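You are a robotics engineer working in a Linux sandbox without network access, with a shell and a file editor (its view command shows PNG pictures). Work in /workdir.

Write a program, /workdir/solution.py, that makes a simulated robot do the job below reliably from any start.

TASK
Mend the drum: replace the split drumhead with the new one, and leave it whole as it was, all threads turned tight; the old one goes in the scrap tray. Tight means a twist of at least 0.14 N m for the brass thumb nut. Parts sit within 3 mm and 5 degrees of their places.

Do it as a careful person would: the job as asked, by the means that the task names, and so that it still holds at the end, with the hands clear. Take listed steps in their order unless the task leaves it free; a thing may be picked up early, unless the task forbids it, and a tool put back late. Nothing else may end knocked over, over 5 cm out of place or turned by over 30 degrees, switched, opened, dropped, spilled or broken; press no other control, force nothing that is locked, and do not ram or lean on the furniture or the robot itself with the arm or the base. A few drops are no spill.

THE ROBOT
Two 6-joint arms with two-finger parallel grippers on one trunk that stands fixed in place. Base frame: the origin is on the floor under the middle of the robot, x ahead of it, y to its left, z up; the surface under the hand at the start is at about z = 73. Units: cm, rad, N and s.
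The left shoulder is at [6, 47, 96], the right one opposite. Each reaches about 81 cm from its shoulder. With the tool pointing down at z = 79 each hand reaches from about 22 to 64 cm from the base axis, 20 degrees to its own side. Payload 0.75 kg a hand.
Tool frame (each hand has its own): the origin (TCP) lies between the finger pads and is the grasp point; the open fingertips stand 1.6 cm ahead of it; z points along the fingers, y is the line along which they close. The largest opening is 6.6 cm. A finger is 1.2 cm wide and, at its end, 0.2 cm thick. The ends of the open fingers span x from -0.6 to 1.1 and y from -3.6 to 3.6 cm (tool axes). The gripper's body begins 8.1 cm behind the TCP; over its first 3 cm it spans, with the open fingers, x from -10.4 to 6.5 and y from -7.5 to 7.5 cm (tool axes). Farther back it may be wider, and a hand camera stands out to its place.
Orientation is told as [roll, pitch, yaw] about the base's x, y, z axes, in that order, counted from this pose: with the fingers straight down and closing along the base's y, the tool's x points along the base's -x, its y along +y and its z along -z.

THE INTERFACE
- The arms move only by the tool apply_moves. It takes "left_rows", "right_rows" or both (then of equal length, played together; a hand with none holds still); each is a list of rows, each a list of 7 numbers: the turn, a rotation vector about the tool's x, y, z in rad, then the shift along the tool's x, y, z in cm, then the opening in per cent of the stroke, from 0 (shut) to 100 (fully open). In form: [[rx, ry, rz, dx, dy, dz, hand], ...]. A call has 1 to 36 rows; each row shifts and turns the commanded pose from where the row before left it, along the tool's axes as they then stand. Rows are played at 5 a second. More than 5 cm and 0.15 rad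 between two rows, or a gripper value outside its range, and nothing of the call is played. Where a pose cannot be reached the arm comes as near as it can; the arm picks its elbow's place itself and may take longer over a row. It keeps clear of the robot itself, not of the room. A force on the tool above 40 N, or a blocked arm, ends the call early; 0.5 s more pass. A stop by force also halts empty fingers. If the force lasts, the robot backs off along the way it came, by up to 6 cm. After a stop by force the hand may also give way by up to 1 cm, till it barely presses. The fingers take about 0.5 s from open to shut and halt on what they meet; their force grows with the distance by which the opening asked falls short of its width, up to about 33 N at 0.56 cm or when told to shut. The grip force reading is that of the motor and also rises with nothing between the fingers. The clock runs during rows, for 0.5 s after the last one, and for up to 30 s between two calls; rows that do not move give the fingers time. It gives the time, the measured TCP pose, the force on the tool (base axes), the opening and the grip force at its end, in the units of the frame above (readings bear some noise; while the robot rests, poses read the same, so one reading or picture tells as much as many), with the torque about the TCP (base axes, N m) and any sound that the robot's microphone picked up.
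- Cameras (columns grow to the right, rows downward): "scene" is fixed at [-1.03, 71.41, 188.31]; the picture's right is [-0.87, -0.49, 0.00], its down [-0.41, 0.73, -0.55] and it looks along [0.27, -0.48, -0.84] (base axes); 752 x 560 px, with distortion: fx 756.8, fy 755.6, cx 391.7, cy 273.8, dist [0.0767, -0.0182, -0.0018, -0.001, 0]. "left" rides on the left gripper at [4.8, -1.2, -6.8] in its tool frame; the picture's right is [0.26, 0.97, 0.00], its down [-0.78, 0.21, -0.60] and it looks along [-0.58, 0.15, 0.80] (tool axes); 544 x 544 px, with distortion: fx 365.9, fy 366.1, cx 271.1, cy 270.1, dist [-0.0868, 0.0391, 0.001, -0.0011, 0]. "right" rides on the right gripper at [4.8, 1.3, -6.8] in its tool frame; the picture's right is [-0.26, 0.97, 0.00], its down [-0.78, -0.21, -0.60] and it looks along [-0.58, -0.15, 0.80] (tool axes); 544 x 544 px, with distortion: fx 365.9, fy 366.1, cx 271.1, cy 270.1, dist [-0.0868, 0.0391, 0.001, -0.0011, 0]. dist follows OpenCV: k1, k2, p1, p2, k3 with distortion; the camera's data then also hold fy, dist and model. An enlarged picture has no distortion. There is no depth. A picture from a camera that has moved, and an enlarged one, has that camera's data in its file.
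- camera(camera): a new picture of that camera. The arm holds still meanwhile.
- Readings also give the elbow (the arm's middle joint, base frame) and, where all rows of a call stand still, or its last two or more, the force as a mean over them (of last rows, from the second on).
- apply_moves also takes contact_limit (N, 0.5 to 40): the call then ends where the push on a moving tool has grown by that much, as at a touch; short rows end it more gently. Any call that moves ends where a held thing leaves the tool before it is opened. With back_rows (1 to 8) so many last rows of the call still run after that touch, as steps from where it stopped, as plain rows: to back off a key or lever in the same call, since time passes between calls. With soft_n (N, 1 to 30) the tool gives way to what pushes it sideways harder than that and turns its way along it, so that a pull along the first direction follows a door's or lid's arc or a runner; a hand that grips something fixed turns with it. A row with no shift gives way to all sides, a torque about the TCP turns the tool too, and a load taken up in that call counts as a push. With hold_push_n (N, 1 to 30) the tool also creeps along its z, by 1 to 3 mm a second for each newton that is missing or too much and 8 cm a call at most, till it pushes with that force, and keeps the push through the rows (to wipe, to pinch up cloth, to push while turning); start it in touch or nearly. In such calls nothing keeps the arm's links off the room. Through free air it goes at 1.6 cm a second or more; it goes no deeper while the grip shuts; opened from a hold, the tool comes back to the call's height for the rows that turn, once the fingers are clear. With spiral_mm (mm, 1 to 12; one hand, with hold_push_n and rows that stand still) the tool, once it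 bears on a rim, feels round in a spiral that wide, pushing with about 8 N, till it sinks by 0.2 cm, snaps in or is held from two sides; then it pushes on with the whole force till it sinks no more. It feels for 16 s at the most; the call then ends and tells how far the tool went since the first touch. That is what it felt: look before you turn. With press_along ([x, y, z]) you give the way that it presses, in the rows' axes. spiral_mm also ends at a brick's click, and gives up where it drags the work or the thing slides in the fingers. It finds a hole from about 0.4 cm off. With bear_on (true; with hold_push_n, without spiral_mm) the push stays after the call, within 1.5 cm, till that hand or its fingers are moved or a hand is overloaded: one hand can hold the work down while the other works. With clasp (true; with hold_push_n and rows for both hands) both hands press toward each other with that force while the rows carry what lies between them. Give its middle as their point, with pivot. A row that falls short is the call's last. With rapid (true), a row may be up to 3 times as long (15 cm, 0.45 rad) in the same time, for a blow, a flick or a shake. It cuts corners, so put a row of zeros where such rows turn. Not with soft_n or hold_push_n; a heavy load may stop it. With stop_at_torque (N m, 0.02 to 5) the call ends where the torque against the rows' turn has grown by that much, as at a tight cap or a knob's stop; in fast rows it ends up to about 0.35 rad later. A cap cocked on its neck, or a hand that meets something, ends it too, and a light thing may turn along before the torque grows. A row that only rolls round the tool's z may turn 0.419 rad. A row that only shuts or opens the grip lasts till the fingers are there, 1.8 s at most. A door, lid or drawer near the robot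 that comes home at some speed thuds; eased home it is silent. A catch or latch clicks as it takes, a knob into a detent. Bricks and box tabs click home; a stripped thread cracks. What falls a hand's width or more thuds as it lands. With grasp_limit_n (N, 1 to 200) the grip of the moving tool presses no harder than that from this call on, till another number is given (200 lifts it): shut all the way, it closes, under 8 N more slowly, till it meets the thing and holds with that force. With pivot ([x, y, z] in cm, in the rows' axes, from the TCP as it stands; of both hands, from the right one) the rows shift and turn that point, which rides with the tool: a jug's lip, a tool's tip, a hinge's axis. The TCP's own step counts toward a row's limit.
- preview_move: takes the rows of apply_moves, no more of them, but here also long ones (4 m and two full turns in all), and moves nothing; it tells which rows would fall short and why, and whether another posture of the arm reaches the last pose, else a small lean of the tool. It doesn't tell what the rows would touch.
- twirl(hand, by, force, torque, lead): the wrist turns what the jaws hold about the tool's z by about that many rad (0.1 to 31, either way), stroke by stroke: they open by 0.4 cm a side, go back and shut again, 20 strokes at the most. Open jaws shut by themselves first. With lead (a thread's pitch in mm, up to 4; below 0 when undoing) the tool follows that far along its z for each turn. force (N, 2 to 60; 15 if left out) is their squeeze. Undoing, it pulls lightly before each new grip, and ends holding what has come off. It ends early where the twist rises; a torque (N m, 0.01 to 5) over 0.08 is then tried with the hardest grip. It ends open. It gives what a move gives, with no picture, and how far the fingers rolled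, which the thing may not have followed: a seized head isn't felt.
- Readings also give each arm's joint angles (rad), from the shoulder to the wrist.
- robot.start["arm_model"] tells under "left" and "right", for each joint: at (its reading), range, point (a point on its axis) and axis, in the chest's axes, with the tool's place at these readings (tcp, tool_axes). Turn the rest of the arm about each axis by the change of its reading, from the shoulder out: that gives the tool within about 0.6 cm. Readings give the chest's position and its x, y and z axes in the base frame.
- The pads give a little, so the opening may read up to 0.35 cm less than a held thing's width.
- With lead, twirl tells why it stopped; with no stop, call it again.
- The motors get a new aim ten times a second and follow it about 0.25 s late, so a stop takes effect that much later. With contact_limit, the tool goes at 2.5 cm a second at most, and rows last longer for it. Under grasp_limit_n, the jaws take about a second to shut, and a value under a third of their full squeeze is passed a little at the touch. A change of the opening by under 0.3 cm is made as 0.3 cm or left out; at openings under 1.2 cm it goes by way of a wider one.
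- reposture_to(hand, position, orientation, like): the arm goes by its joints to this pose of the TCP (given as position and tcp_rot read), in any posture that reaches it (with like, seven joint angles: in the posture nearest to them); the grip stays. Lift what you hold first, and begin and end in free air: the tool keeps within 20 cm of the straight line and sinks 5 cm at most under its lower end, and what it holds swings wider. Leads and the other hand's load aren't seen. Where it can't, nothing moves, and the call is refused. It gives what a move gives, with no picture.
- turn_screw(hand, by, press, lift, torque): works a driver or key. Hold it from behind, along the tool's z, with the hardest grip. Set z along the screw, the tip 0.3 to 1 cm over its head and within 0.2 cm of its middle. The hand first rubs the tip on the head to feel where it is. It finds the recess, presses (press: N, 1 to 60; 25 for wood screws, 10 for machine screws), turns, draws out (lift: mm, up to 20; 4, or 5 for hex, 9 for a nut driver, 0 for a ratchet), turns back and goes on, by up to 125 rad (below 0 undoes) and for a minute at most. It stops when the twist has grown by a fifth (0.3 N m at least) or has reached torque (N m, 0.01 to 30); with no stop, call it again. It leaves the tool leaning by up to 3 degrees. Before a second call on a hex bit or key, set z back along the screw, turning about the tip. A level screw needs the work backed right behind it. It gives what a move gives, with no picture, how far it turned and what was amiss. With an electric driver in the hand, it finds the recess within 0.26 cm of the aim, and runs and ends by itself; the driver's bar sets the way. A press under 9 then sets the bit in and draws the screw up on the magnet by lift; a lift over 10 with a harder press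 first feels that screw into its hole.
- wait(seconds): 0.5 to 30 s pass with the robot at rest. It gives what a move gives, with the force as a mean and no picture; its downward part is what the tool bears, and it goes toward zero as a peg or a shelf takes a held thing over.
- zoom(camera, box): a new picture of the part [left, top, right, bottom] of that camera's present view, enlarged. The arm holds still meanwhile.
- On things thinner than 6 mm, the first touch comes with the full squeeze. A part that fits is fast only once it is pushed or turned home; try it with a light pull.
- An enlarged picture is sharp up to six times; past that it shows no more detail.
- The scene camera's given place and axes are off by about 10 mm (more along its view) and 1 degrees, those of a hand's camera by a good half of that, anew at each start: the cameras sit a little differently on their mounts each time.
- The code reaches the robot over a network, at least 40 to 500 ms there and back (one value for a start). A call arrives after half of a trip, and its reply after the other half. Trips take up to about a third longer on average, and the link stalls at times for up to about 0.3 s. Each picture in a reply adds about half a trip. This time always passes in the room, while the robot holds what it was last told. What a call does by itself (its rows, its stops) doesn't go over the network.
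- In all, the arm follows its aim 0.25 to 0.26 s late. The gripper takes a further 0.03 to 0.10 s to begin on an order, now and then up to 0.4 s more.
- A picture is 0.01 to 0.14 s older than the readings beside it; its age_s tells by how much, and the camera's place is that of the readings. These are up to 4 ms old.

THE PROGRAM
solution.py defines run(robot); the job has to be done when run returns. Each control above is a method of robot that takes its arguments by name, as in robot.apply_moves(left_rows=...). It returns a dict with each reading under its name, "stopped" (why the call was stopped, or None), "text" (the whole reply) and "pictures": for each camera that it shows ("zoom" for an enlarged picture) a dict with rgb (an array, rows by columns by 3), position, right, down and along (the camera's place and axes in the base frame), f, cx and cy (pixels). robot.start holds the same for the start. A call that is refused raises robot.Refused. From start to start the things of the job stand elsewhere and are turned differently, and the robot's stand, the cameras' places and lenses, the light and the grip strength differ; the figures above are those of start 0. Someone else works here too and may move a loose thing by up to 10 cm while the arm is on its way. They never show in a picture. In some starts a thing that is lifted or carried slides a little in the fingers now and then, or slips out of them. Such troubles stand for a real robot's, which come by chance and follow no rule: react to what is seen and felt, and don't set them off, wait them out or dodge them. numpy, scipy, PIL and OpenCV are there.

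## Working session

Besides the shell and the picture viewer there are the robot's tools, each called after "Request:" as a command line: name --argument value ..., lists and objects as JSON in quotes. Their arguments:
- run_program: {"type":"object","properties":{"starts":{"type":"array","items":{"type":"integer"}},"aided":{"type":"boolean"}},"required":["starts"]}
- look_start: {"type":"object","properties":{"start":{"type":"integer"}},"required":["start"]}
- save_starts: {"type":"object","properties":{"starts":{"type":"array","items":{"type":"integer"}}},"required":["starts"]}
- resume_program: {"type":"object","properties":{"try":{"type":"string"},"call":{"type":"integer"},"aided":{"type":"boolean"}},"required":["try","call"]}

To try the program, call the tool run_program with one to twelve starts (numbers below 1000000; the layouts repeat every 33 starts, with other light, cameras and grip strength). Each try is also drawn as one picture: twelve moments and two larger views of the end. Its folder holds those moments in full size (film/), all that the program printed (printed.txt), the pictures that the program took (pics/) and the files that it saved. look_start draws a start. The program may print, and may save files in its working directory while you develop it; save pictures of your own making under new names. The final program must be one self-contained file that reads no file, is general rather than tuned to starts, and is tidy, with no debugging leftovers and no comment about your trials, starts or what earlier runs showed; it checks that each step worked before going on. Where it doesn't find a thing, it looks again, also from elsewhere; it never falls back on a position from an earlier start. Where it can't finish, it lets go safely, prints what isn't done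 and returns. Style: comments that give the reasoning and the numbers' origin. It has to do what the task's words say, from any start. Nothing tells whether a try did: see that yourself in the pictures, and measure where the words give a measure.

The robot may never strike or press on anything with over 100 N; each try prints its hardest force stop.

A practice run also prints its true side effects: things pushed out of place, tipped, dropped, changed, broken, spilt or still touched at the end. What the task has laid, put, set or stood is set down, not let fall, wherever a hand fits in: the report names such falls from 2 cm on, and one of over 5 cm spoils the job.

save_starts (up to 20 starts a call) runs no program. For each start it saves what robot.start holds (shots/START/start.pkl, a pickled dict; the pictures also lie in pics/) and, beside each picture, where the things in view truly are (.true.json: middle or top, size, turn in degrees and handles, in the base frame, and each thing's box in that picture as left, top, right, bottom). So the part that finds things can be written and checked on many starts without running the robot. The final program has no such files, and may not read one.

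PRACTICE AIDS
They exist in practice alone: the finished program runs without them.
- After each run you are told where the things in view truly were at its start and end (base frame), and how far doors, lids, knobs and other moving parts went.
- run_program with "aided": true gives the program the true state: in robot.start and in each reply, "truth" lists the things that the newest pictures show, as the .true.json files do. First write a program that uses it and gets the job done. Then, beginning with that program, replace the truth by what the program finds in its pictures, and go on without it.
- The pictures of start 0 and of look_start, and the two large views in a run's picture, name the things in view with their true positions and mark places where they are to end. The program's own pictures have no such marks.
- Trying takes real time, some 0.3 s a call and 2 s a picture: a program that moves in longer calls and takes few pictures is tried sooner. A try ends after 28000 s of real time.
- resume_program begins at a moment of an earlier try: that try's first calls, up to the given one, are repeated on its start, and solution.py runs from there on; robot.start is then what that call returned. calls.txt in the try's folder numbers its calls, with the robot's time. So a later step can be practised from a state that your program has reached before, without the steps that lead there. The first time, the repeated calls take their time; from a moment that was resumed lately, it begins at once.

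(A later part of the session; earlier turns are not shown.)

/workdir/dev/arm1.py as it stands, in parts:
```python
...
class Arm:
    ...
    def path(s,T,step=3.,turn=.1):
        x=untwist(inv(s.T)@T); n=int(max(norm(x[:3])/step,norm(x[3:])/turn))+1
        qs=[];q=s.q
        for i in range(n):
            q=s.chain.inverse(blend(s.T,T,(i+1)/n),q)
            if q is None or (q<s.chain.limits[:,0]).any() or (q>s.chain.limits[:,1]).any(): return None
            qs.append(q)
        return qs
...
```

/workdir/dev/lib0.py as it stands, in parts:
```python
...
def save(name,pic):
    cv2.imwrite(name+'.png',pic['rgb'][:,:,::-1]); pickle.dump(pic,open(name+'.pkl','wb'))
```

View /workdir/runs/078_start118/film.png

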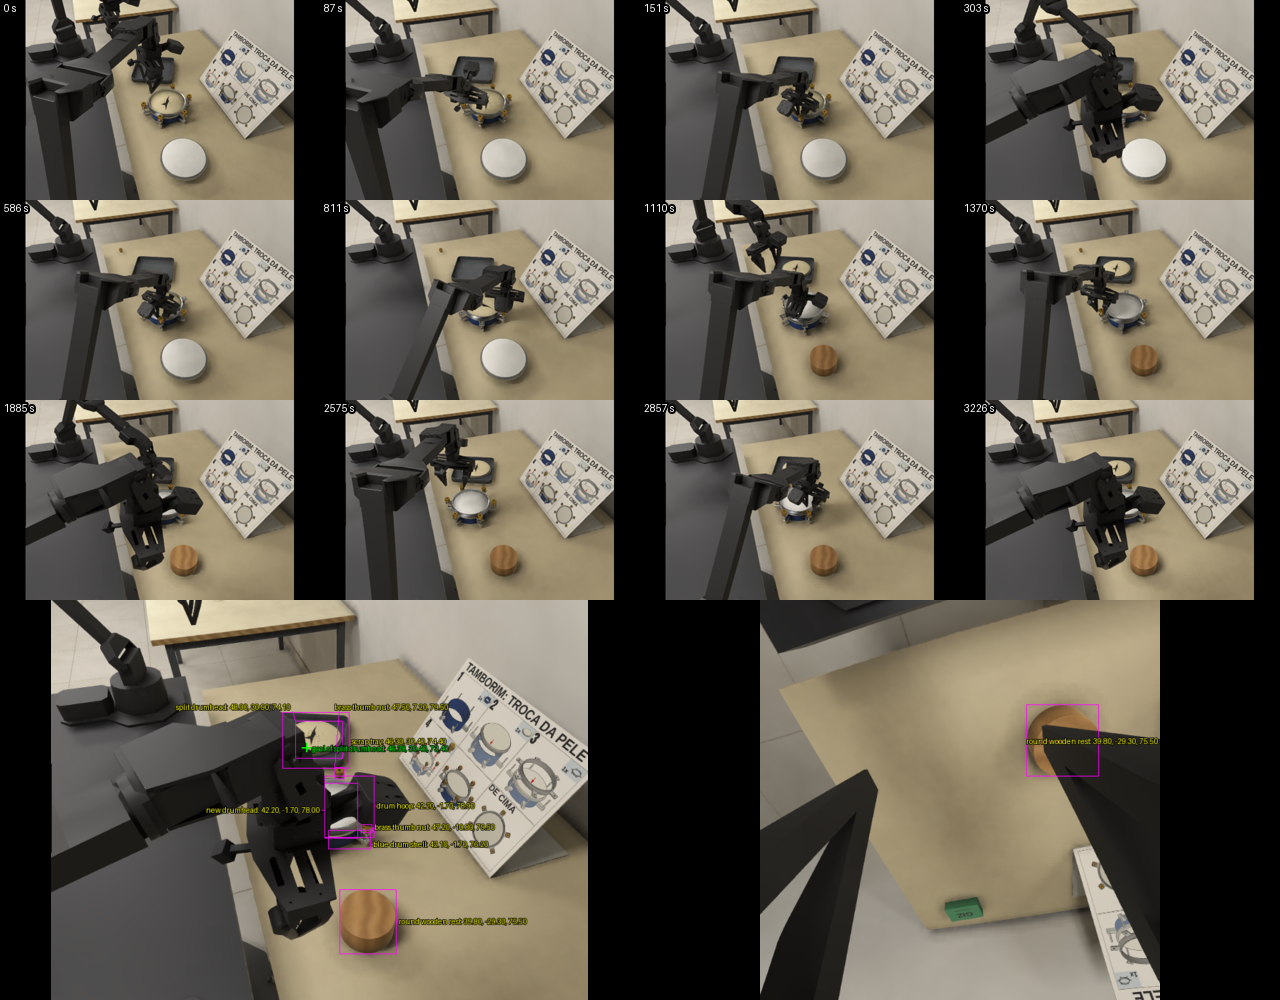

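```bash
cd /workdir && cat parts/80_tighten.py parts/90_run.py; ls runs/078_start118 runs/078_start118/film; ls runs/078_start118/pics | tail -8; cat runs/078_start1*/printed.txt
```

```text
# ---------------------------------------------------------------- the nuts, back on

CAUGHT = THREAD - PITCH / 2  # a nut's height once its thread has caught, to within half a turn
TOUCH = 0.08       # it is first run down to this far over its ear, by counting the turns
TIGHT = 0.14       # N m, from the task
WRIST_DRAG = 0.05  # what the wrist reads while it turns a free nut, and also how much readings scatter
JERK, STALL = 0.25, 7  # so many jerks of so many rad beyond that twist bring a nut to a standstill
STUD_FREE = STUD_TOP - EAR_TOP
# A nut finds its stud from 1 mm off; after a miss the aim moves by about that much (tool axes).
AIMS = np.array([(0, 0, 0), (0, 0, 0), (0.12, 0, 0), (-0.12, 0, 0), (0, 0.15, 0), (0, -0.15, 0)])


class Tightening(Heads):

    def bare_stud(self, arm, k):
        """Take the held nut over stud k, high enough for the camera to see the ear past it.
        Returns the ear's pose about the stud, or None."""
        ear = self.drum.T @ flat(*stud(k)[:2], EAR_TOP, k * math.pi / 3)
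        q = arm.posture(arm.upright(ear[:3, 3] + UP * (5.3 + TIP), -math.pi / 2) @ pose([-0.6, 0, 0]))
        if q is None:
            return None
        self.go(arm, q)
        shot = arm.picture()
        if not self.see_held_nut(arm, shot):
            return None
        fit = match([arm.masked(shot)], EAR, ear, tilt=0.002, rise=0.15, step=0.12)
        keep(shot, 'ear', (EAR, fit.T)); LOG('ear', round(fit.share, 2), fit.count, untwist(inv(ear) @ fit.T))  #dbg
        if fit.share < 0.65 or fit.count < 30:
            return None
        found = search_edges([shot], STUD_END, fit.T, lattice((0.2, 0.02), (0.2, 0.02)), blur=0.7)
        end = fit_edges([shot], STUD_END, found, [0.1, 0.1, 0.01, 0.002, 0.002, 1e-4], (2, 2))
        keep(shot, 'stud', (STUD_END, end.T)); LOG('stud', round(end.share, 2), end.count, untwist(inv(fit.T) @ end.T)[:3])  #dbg
        self.drum.T = shifted(self.drum.T, (fit.T - ear)[:3, 3] * [1, 1, 0])
        return (end if end.share > 0.6 else fit).T

    def on_stud(self, arm, k):
        """Whether the held nut has gone down on stud k, and not beside it; None where that is not to
        be seen. On the stud it may have drawn the drum along, so the ear is looked for under the nut."""
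        foot, before = apply(arm.T, arm.nut), self.drum.T
        self.drum.T = shifted(before, (foot - apply(before, stud(k))) * [1, 1, 0])
        ear = self.see_ear(k, arm.look())
        LOG('on?', None if ear is None else (foot - ear[:3, 3]), near_truth(arm.robot, 'nut', arm.T), brief(arm.robot, 'shell')[9:])  #dbg
        if ear is None:
            self.drum.T = before
            return None
        return norm((foot - ear[:3, 3])[:2]) < 0.45  # beside the stud it is 0.8 off at least

    def start_nut(self, arm, k, aside):
        """Set the held nut on stud k, aiming so far aside, and turn it till its thread catches; False
        where it did not go on. It is turned forward only: one that has just caught takes the drum
        along when it is turned back."""
        ear = self.bare_stud(arm, k)
        if ear is None:
            if holds_nut(arm):
                self.locate(self.drum, self.drum_shape, "drum", arm)
            return False

        def height():
            return apply(arm.T, arm.nut)[2] - ear[2, 3]

        top = arm.plumb(ear[:3, 3] + UP * STUD_FREE) @ pose(aside - arm.nut)
        onward = arm.sinking(arm.nut)[1]
        arm.move(shifted(top, -onward * 1.3), step=1.0)
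        arm.move(shifted(top, -onward * 0.6), step=0.3)
        arm.settle(shifted(top, -onward * 0.45), (0.06, 0.06, 0.2), point=arm.nut, onward=onward)
        arm.sink(height() - THREAD - 0.1)
        h1, o1 = height(), apply(inv(top), apply(arm.T, arm.nut))[:2] - arm.nut[:2]  #dbg
        if height() > STUD_FREE - 0.2:
            arm.bear_down(2, hold_push_n=3, spiral_mm=4)
        LOG('sunk', arm.side, aside[:2], o1, 'h', np.array([h1, height()]), arm.nut)  #dbg
        on = height() < STUD_FREE - 0.15 and holds_nut(arm)
        if on:
            seen = self.on_stud(arm, k)
            on = seen or self.nut_is_fast(arm, k)  # it may have caught already, and must not be torn up
            if on is None:
                on = seen is None
        if not (on and holds_nut(arm)):
            arm.rise(2.5, 0.4)
            return False
        arm.roll(ROLL - arm.rolled, pace=0.3)
        if holds_nut(arm):
            self.on_stud(arm, k)
        self.nuts[k] = CAUGHT
        self.let_go(arm, NUT_OPEN)
        return True

    def check_count(self, arm, k):
        """Wind the wrist back, and gauge the nut on the way from two opposite sides: the hoop now has
        play on the studs, and one view takes a nut that stands off its hole for higher or lower. The
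        gauge errs by up to a turn, so it overrules the count only where the nut has clearly not followed."""
        counted, lifts = self.nuts[k], []
        for rolled in (math.pi - ROLL, -ROLL):
            self.wind_back(arm, rolled)
            ear = self.gauge_nut(arm, k)
            if ear is None:
                break
            lifts.append(self.nuts[k])
        self.nuts[k] = np.mean(lifts) if ear is not None and np.mean(lifts) > counted + 2 * PITCH else counted
        LOG('gauged', round(counted, 3), np.array(lifts))  #dbg
        return ear

    def run_down(self, arm, k):
        """With the open fingers about the nut: turn it down till it all but touches the ear. Any
        farther, and a nut with none opposite it would lever the hoop up, eight times as far."""
        for _ in range(10):
            ear = self.check_count(arm, k)
            if ear is None or not self.pinch_nut(arm, k, ear, RUN_FORCE):
                return False
            if self.nuts[k] > THREAD - PITCH:
                arm.sink(0.25)  # so that the thread catches
            before, wanted = arm.rolled, (self.nuts[k] - TOUCH) / PITCH * 2 * math.pi
            stopped = arm.roll(min(wanted, ROLL - before), stop_at_torque=0.07)
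            LOG('run', 0, round(self.nuts[k], 3), bool(stopped), round(arm.rolled - before, 2), arm.reply[arm.side + '_moment'][2], arm.width, near_truth(arm.robot, 'nut', arm.T), brief(arm.robot, 'shell', 'hoop'))  #dbg
            self.nuts[k] -= PITCH * (arm.rolled - before) / (2 * math.pi)
            if not holds_nut(arm):
                return False
            if self.nuts[k] < TOUCH + (2 * PITCH if stopped else 0.02):
                self.nuts[k] = TOUCH
                return True
        return False

    def put_nut_on(self, arm, k):
        """Fetch stud k's nut and run it down, or leave things so that this can be tried again."""
        if k not in self.nuts:
            if not self.fetch_nut(arm, k):
                return
            if not any(holds_nut(arm) and self.start_nut(arm, k, aside) for aside in AIMS):
                if holds_nut(arm):
                    self.park_nut(arm, k)  # for a fresh grip
                elif self.drum.gap(arm.T[:3, 3]) > 3:
                    self.retrieve(k, arm.T[:3, 3])
                else:
                    self.nuts[k] = THREAD
                    self.give_up_on(arm, k)
                return
        if self.straddle(arm, k, math.pi - ROLL):  # anew, as the strained arm springs aside when it lets go
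            if self.run_down(arm, k):
                self.let_go(arm, NUT_OPEN)
            else:
                self.give_up_on(arm, k)

    def put_nuts_on(self):
        for _ in range(24):
            self.locate(self.drum, self.drum_shape, "drum")
            hands = {k: self.arms for k in self.nuts if self.nuts[k] > TOUCH + PITCH / 2}
            hands.update({k: [a for a in self.arms if a.distance(nut.at) < REACH] for k, nut in self.parked.items()})
            if not hands:
                return
            if not self.in_reach(hands):
                self.bring_in_reach(hands)
                continue
            k, arm = self.in_reach(hands)[-1]  # the drum creeps, and the farthest may get out of reach
            LOG('#### nut on', k, arm.side, arm.robot.t)  #dbg
            self.put_nut_on(arm, k)
            checkpoint(self, f'nut {k} on')  #dbg
        raise Trouble("a nut does not go on")

    def turn_home(self, arm, k, jerks):
        """Turn a seated nut on in jerks till it stalls: the whole drum then turns along on the table,
        or the hardest grip slips, and either takes over 0.2 N m. A stop on torque is no use here, as the
        wrist overshoots, comes back and undoes the nut. Notes for each jerk whether it went hard."""
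        seen = self.see_ear(k, arm.look(), 0.06, 0.33) is not None  # the pinch itself may turn the drum
        while sum(jerks) < STALL and arm.rolled < ROLL - JERK:
            before = self.drum.T
            if arm.roll(JERK) or not holds_nut(arm):
                return
            jerks.append(arm.reply[arm.side + "_moment"][2] > TIGHT + WRIST_DRAG)
            LOG('  jerk', round(arm.rolled, 3), arm.reply[arm.side + "_moment"][2], arm.width, rel_yaw(arm))  #dbg
            if arm.width < 1.95:  # rolling out over the pads' edge, the nut may have been turned back a little
                del jerks[-2:]
                return
            if self.see_ear(k, arm.look(), 0.06, 0.33) is None:
                return
            if seen and bearing((inv(before) @ self.drum.T)[:3, 0]) < -JERK / 2:
                jerks[-1:] = [True] * STALL
            seen = True

    def tighten(self, arm, k, jerks, seated):
        """Turn a nut to its seat with the light grip, then home with the hard one."""
        if not self.straddle(arm, k, -ROLL):
            return
        for _ in range(5):
            ear = self.gauge_nut(arm, k)
            if ear is None or not self.pinch_nut(arm, k, ear, HARD if seated else RUN_FORCE):
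                break
            if seated:
                LOG('seat', True, 0, 0, arm.width, rel_yaw(arm))  #dbg
                self.turn_home(arm, k, jerks)
                break
            before = arm.rolled
            seated = bool(arm.roll(ROLL - before, pace=0.3, stop_at_torque=0.07))
            LOG('seat', seated, round(self.nuts[k], 3), round(arm.rolled - before, 2), arm.width, rel_yaw(arm))  #dbg
            self.nuts[k] -= PITCH * (arm.rolled - before) / (2 * math.pi)
            self.wind_back(arm, -ROLL)
        self.leave_stud(arm, k)
        LOG('along', sum(jerks))  #dbg

    def tighten_round(self, seated):
        """Turn each nut home; returns whether any of them was slack, or did not get there."""
        self.locate(self.drum, self.drum_shape, "drum")
        jerks = {k: [] for k in range(6)}
        for _ in range(26):
            hands = {k: self.arms for k in jerks if sum(jerks[k]) < STALL}
            if not hands:
                return not all(any(hard[:2]) for hard in jerks.values())
            if not self.in_reach(hands):
                self.bring_in_reach(hands)
                continue
            k, arm = self.in_reach(hands)[-1]
            LOG('#### tighten', k, arm.side, arm.robot.t)  #dbg
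            self.tighten(arm, k, jerks[k], seated or len(jerks[k]) > 0)
        return True

    def tighten_nuts(self):
        """Each nut draws the hoop down a little and eases its neighbours, less so in each round. So
        they are gone round three times, and more while one of them is still found slack."""
        for done in range(6):
            LOG('#### round', done)  #dbg
            slack = self.tighten_round(seated=done > 0)
            checkpoint(self, f'round slack {slack}')  #dbg
            if done >= 2 and not slack:
                return
        self.amiss.append("one of the nuts may not be tight")


# ---------------------------------------------------------------- the job

class Job(Tightening):

    def put_drum_back(self):
        self.shift_drum(self.drum_home.T)

    def withdraw(self):
        for arm in self.arms:
            self.go(arm, self.home(arm), STROKE)

    def lay_loads(self):
        """Lower whatever a hand carries onto the nearest free spot."""
        for arm in (arm for arm in self.arms if len(arm.load) and arm.width > 0.1):
            load = apply(arm.T, arm.load)
            middle = load.mean(0)
            size = np.linalg.norm((load - middle)[:, :2], axis=1).max()
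            for spot in self.free_spots(arm, middle, size + 3, size + 2, size)[::5]:
                G = shifted(arm.T, spot - [*middle[:2], load[:, 2].min()])
                G = shifted(G, UP * max(0.0, TABLE + 1 - apply(G, GRIPPER)[:, 2].min()))
                if self.way_down(arm, G) is not None:
                    self.go(arm, self.way_down(arm, G), pace=0.6)
                    arm.move(G, step=0.4)
                    break

    def open_hands(self):
        for arm in self.arms:
            if len(arm.load) or arm.T[2, 3] < TABLE + 12:
                self.let_go(arm, EDGE_OPEN)

    def stand_down(self):
        """After a step has failed: empty both hands and take them clear, as far as that goes."""
        if self.bench is None:
            return
        for step in (self.lay_loads, self.open_hands, self.withdraw):
            try:
                step()
            except (Trouble, self.arms[0].robot.Refused) as trouble:
                print(f"While standing down: {trouble}.")


def run(robot):
    robot = Rec(robot)  #dbg
    job = Job(robot)
    steps = [("look over the table", job.survey),
             ("take the nuts off", job.take_nuts_off),
             ("make room for the hands", job.make_room),
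             ("lift the hoop off", job.park_hoop),
             ("lay the split head in the scrap tray", job.scrap_old_head),
             ("seat the new head", job.seat_new_head),
             ("put the hoop back", job.fit_hoop),
             ("put the nuts back", job.put_nuts_on),
             ("tighten the nuts", job.tighten_nuts),
             ("put the drum back in its place", job.put_drum_back),
             ("clear the hands", job.withdraw)]
    for i, (name, step) in enumerate(steps):
        LOG('########', name, robot.t)  #dbg
        try:
            step()
        except (Trouble, robot.Refused) as trouble:
            print(f"Stopped: {trouble}. Not done: {'; '.join(name for name, _ in steps[i:])}.")
            job.stand_down()
            return
        checkpoint(job, 'STEP ' + name)  #dbg
    print("; ".join(["The drum is mended"] + job.amiss) + ".")
runs/078_start118:
calls.txt
film
film.png
pics
printed.txt
solution.py

runs/078_start118/film:
00_0s.png
01_87s.png
02_151s.png
03_303s.png
04_586s.png
05_811s.png
06_1110s.png
07_1370s.png
08_1885s.png
09_2575s.png
10_2857s.png
11_3226s.png
978_left.json
978_left.png
981_left.json
981_left.png
988_left.json
988_left.png
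990_left.json
990_left.png
The drum is mended.
The drum is mended.
The drum is mended.
The drum is mended.
The drum is mended.
The drum is mended.
The drum is mended.
The drum is mended.
The drum is mended.
The drum is mended.
The drum is mended.
The drum is mended.
```

```bash
cd /workdir && python3 - <<'E'
import glob,re,os
from PIL import Image
fs=sorted(glob.glob('runs/078_start118/pics/*.png'),key=lambda f:int(os.path.basename(f).split('_')[0]))
print(len(fs),[os.path.basename(f) for f in fs[-14:]])
sel=fs[-12:]
W=Image.new('RGB',(4*400,3*400))
for i,f in enumerate(sel):
    W.paste(Image.open(f).resize((400,400)),((i%4)*400,(i//4)*400))
W.save('/tmp/last118.png')
E
tail -12 runs/078_start118/calls.txt | cut -c1-140
```

```text
470 ['1801_left.png', '1805_left.png', '1807_left.png', '1809_left.png', '1814_right.png', '1818_left.png', '1822_left.png', '1826_left.png', '1828_left.png', '1830_left.png', '1835_right.png', '1837_right.png', '1839_right.png', '1848_right.png']
1764 3205.5 s apply_moves
1765 3206.8 s apply_moves
1766 3209.5 s apply_moves
1767 3210.5 s apply_moves
1768 3211.6 s apply_moves
1769 3212.9 s apply_moves
1770 3214.4 s apply_moves
1771 3218.9 s apply_moves
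1772 3219.2 s camera
1773 3222.8 s apply_moves
1774 3224.4 s apply_moves
1775 3225.5 s apply_moves
```

View /tmp/last118.png

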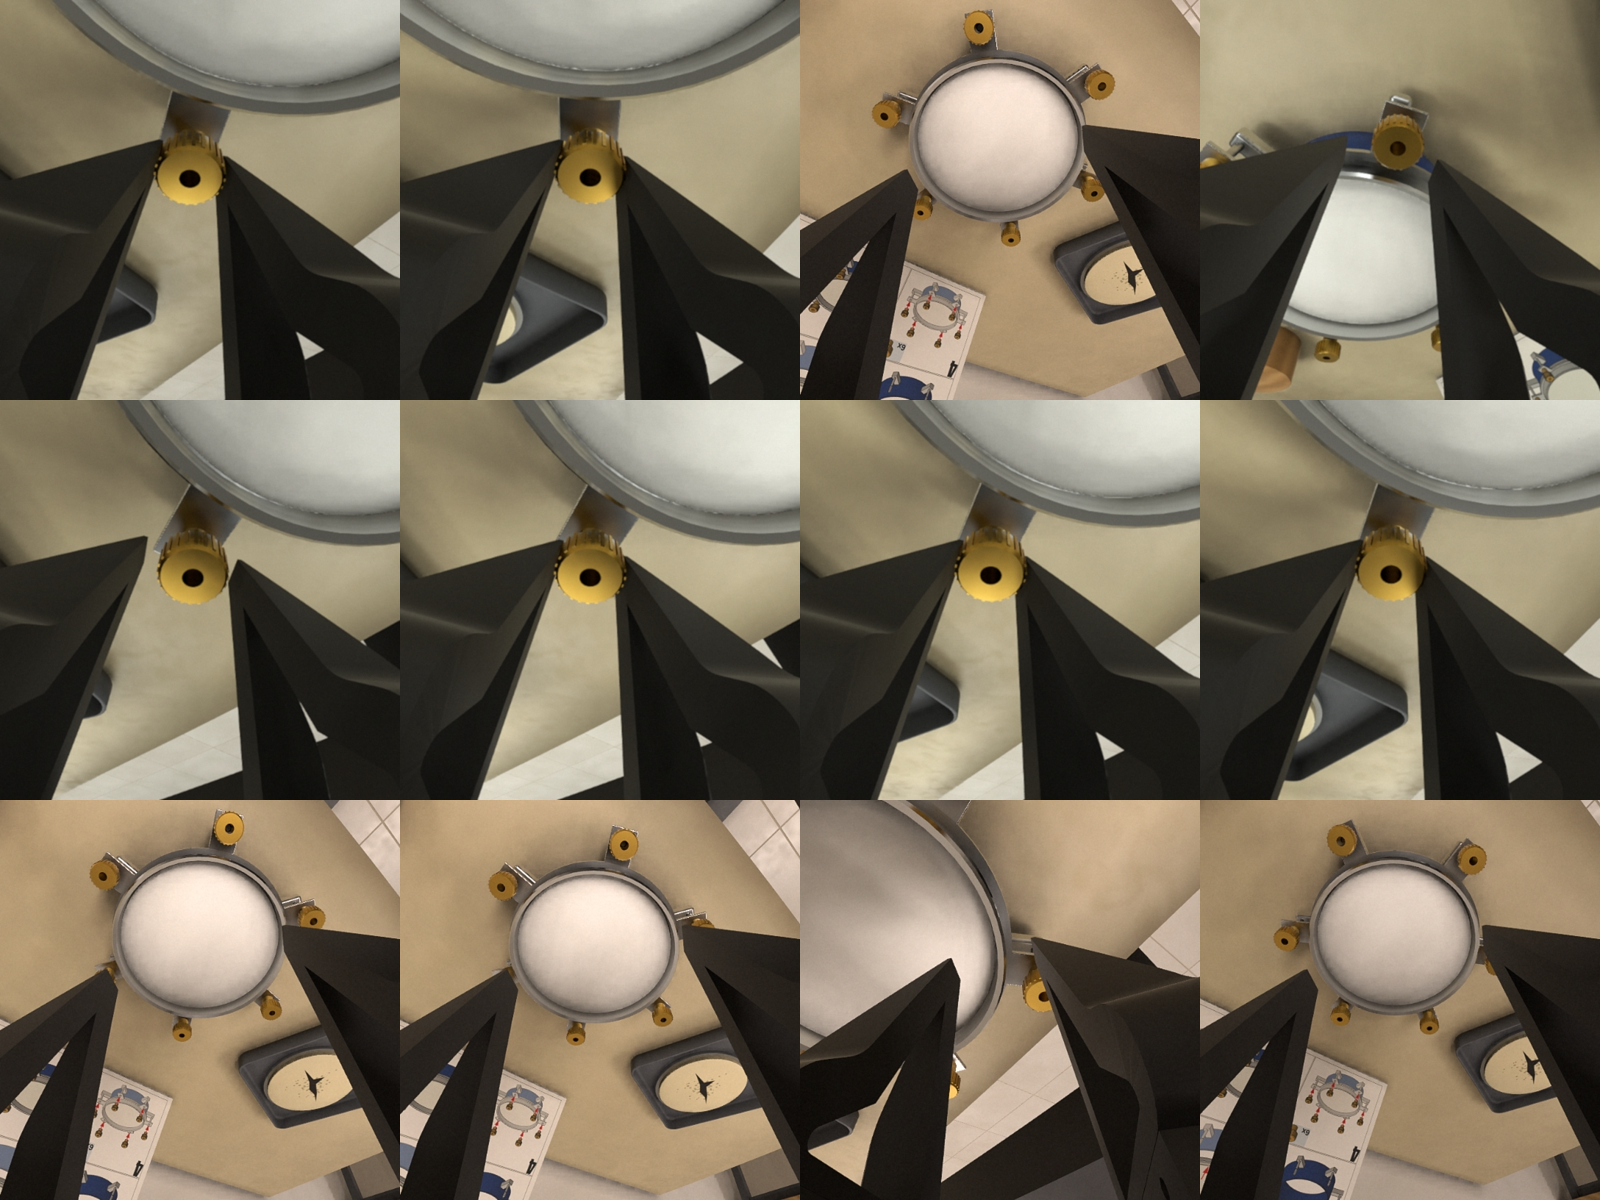

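```bash
cd /workdir && python3 - <<'E'
import glob,re,os,json
import numpy as np
from PIL import Image, ImageDraw
W=Image.new('RGB',(4*400,3*400))
for i,d in enumerate(sorted(glob.glob('runs/078_start*'))):
    fs=sorted(glob.glob(d+'/pics/*.png'),key=lambda f:int(os.path.basename(f).split('_')[0]))
    f=fs[-1]
    im=Image.open(f).resize((400,400)); ImageDraw.Draw(im).text((5,5),d[9:]+' '+os.path.basename(f),fill=(255,0,0))
    W.paste(im,((i%4)*400,(i//4)*400))
W.save('/tmp/ends.png')
E
grep -hio "thud[a-z ]*\|crack[a-z ]*\|left the tool[a-z ]*" runs/078_start*/calls.txt | sort | uniq -c; head -3 runs/078_start112/calls.txt
```

```text
1 3.1 s apply_moves
2 5.4 s apply_moves
3 9.0 s apply_moves
```

View /tmp/ends.png

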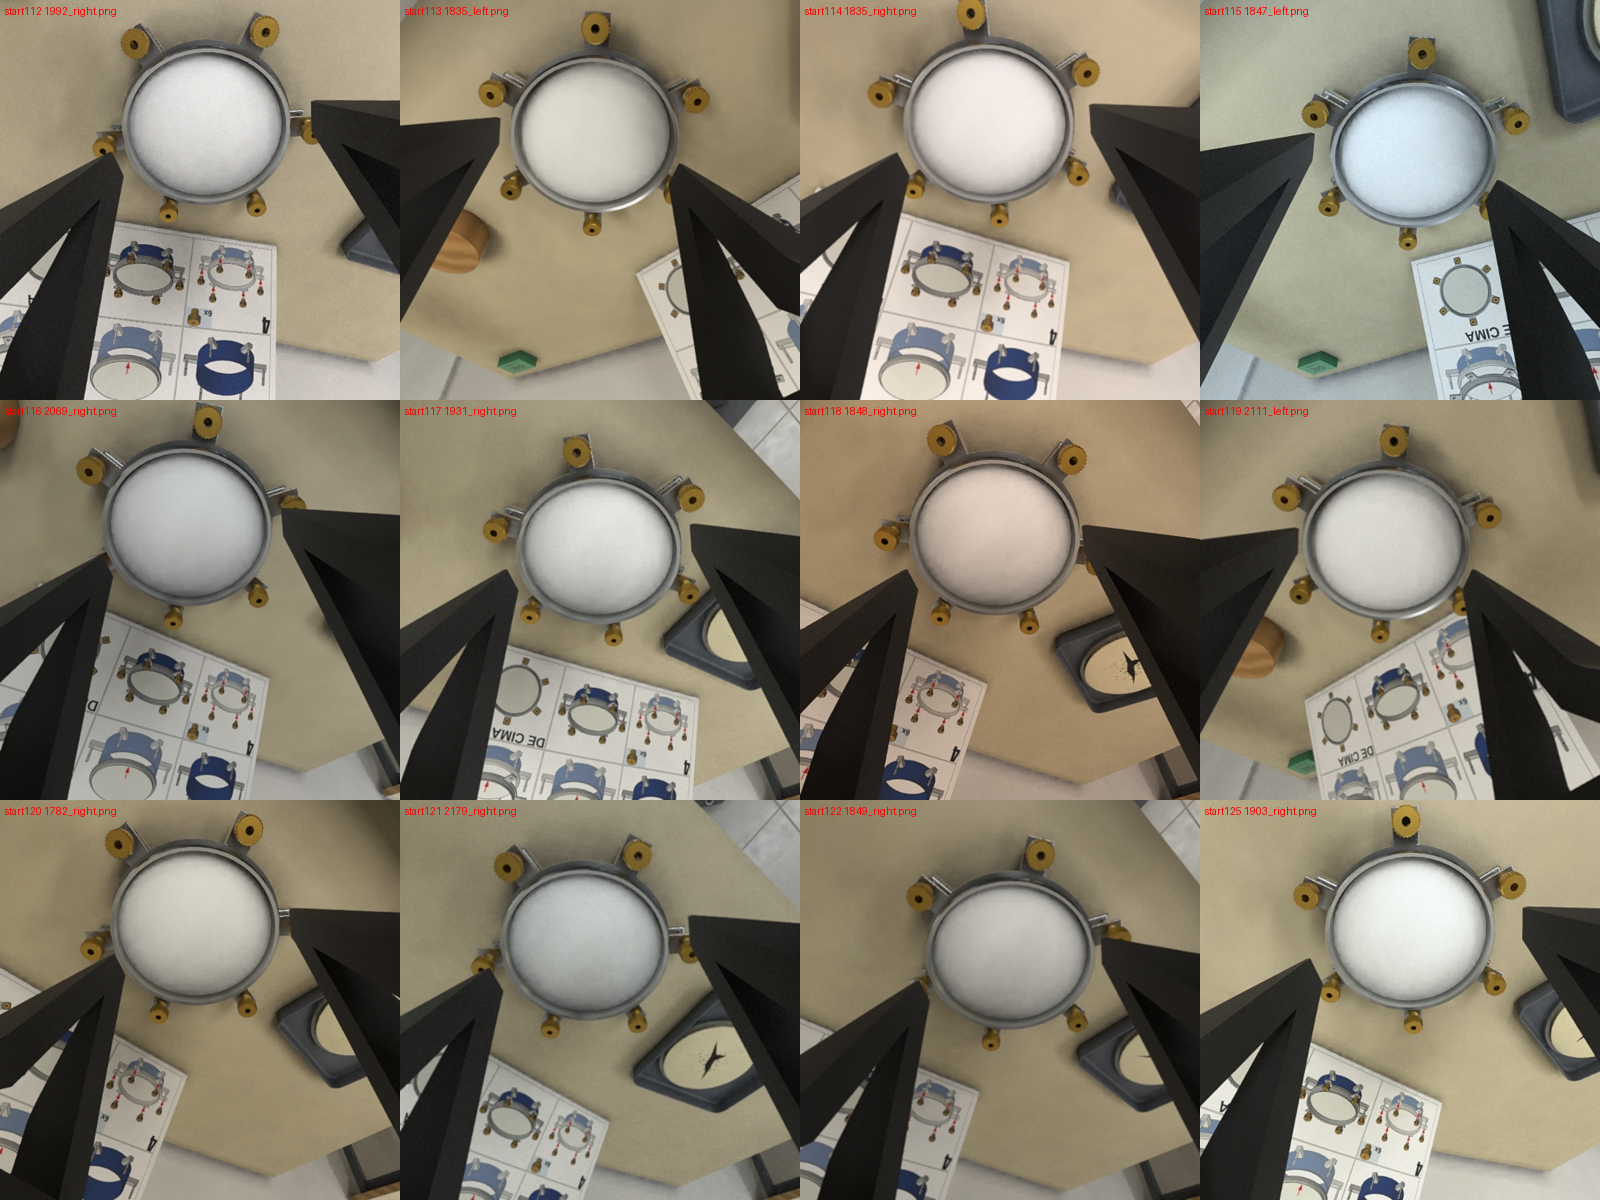

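```bash
cd /workdir && cmp solution.py runs/078_start125/solution.py && echo same; sed -n 1,75p solution.py; grep -n -i "start [0-9]\|trial\|tried\b\|practice\|truth\|earlier run\|pickle\|imwrite\|savez\|np.load\|TODO\|debug" solution.py; grep -n "print(" solution.py; grep -n "^import\|^from" solution.py
```

```text
same
"""Mend a drum with two soft arms and their hand cameras.

The six thumb nuts come off and are stood on the table, the hoop is laid aside, the split head goes
into the scrap tray and the new one onto the shell; then hoop and nuts go back, the nuts are
tightened in rounds, and the drum is put back where it stood.

Things are found by fitting their outlines to the edges in a picture. The arms are first calibrated
on the drum itself, and every grip is aimed anew from close by. Units: cm, rad, N; a pose is a 4 x 4
matrix in the base frame unless told otherwise.
"""

import math

import cv2
import numpy as np
from scipy.optimize import least_squares
from scipy.spatial.transform import Rotation

UP = np.array([0.0, 0.0, 1.0])
TOOL_DOWN = np.diag([-1.0, 1.0, -1.0])  # tool axes at roll = pitch = yaw = 0
STROKE = 6.6                            # largest opening, cm


def rot(v):
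    """Rotation matrix of a rotation vector."""
    return cv2.Rodrigues(np.asarray(v, float))[0]


def rotvec(R):
    return Rotation.from_matrix(R).as_rotvec()


def pose(p=(0, 0, 0), R=None):
    T = np.eye(4)
    T[:3, 3] = p
    if R is not None:
        T[:3, :3] = R
    return T


def inv(T):
    return pose(-T[:3, :3].T @ T[:3, 3], T[:3, :3].T)


def apply(T, P):
    return np.asarray(P, float) @ T[:3, :3].T + T[:3, 3]


def twist(x):
    """Small pose change from six numbers: shift, then rotation vector."""
    return pose(x[:3], rot(x[3:6]))


def untwist(T):
    return np.r_[T[:3, 3], rotvec(T[:3, :3])]


def shifted(T, d):
    return pose(T[:3, 3] + d, T[:3, :3])


def blend(A, B, t):
    """The pose a fraction t of the straight way from A to B."""
    turn = rotvec(A[:3, :3].T @ B[:3, :3])
    return pose(A[:3, 3] + t * (B[:3, 3] - A[:3, 3]), A[:3, :3] @ rot(t * turn))


def flat(x, y, z, yaw=0.0):
    return pose([x, y, z], rot(UP * yaw))


def levelled(T, z):
    return flat(T[0, 3], T[1, 3], z, bearing(T[:3, 0]))


2367:        Several sags are tried, since from a wrong one the fit settles on the shell's rim below."""
2575:        """Fetch stud k's nut and run it down, or leave things so that this can be tried again."""
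2707:                print(f"While standing down: {trouble}.")
2727:            print(f"Stopped: {trouble}. Not done: {'; '.join(name for name, _ in steps[i:])}.")
2730:    print("; ".join(["The drum is mended"] + job.amiss) + ".")
12:import math
14:import cv2
15:import numpy as np
16:from scipy.optimize import least_squares
17:from scipy.spatial.transform import Rotation
```

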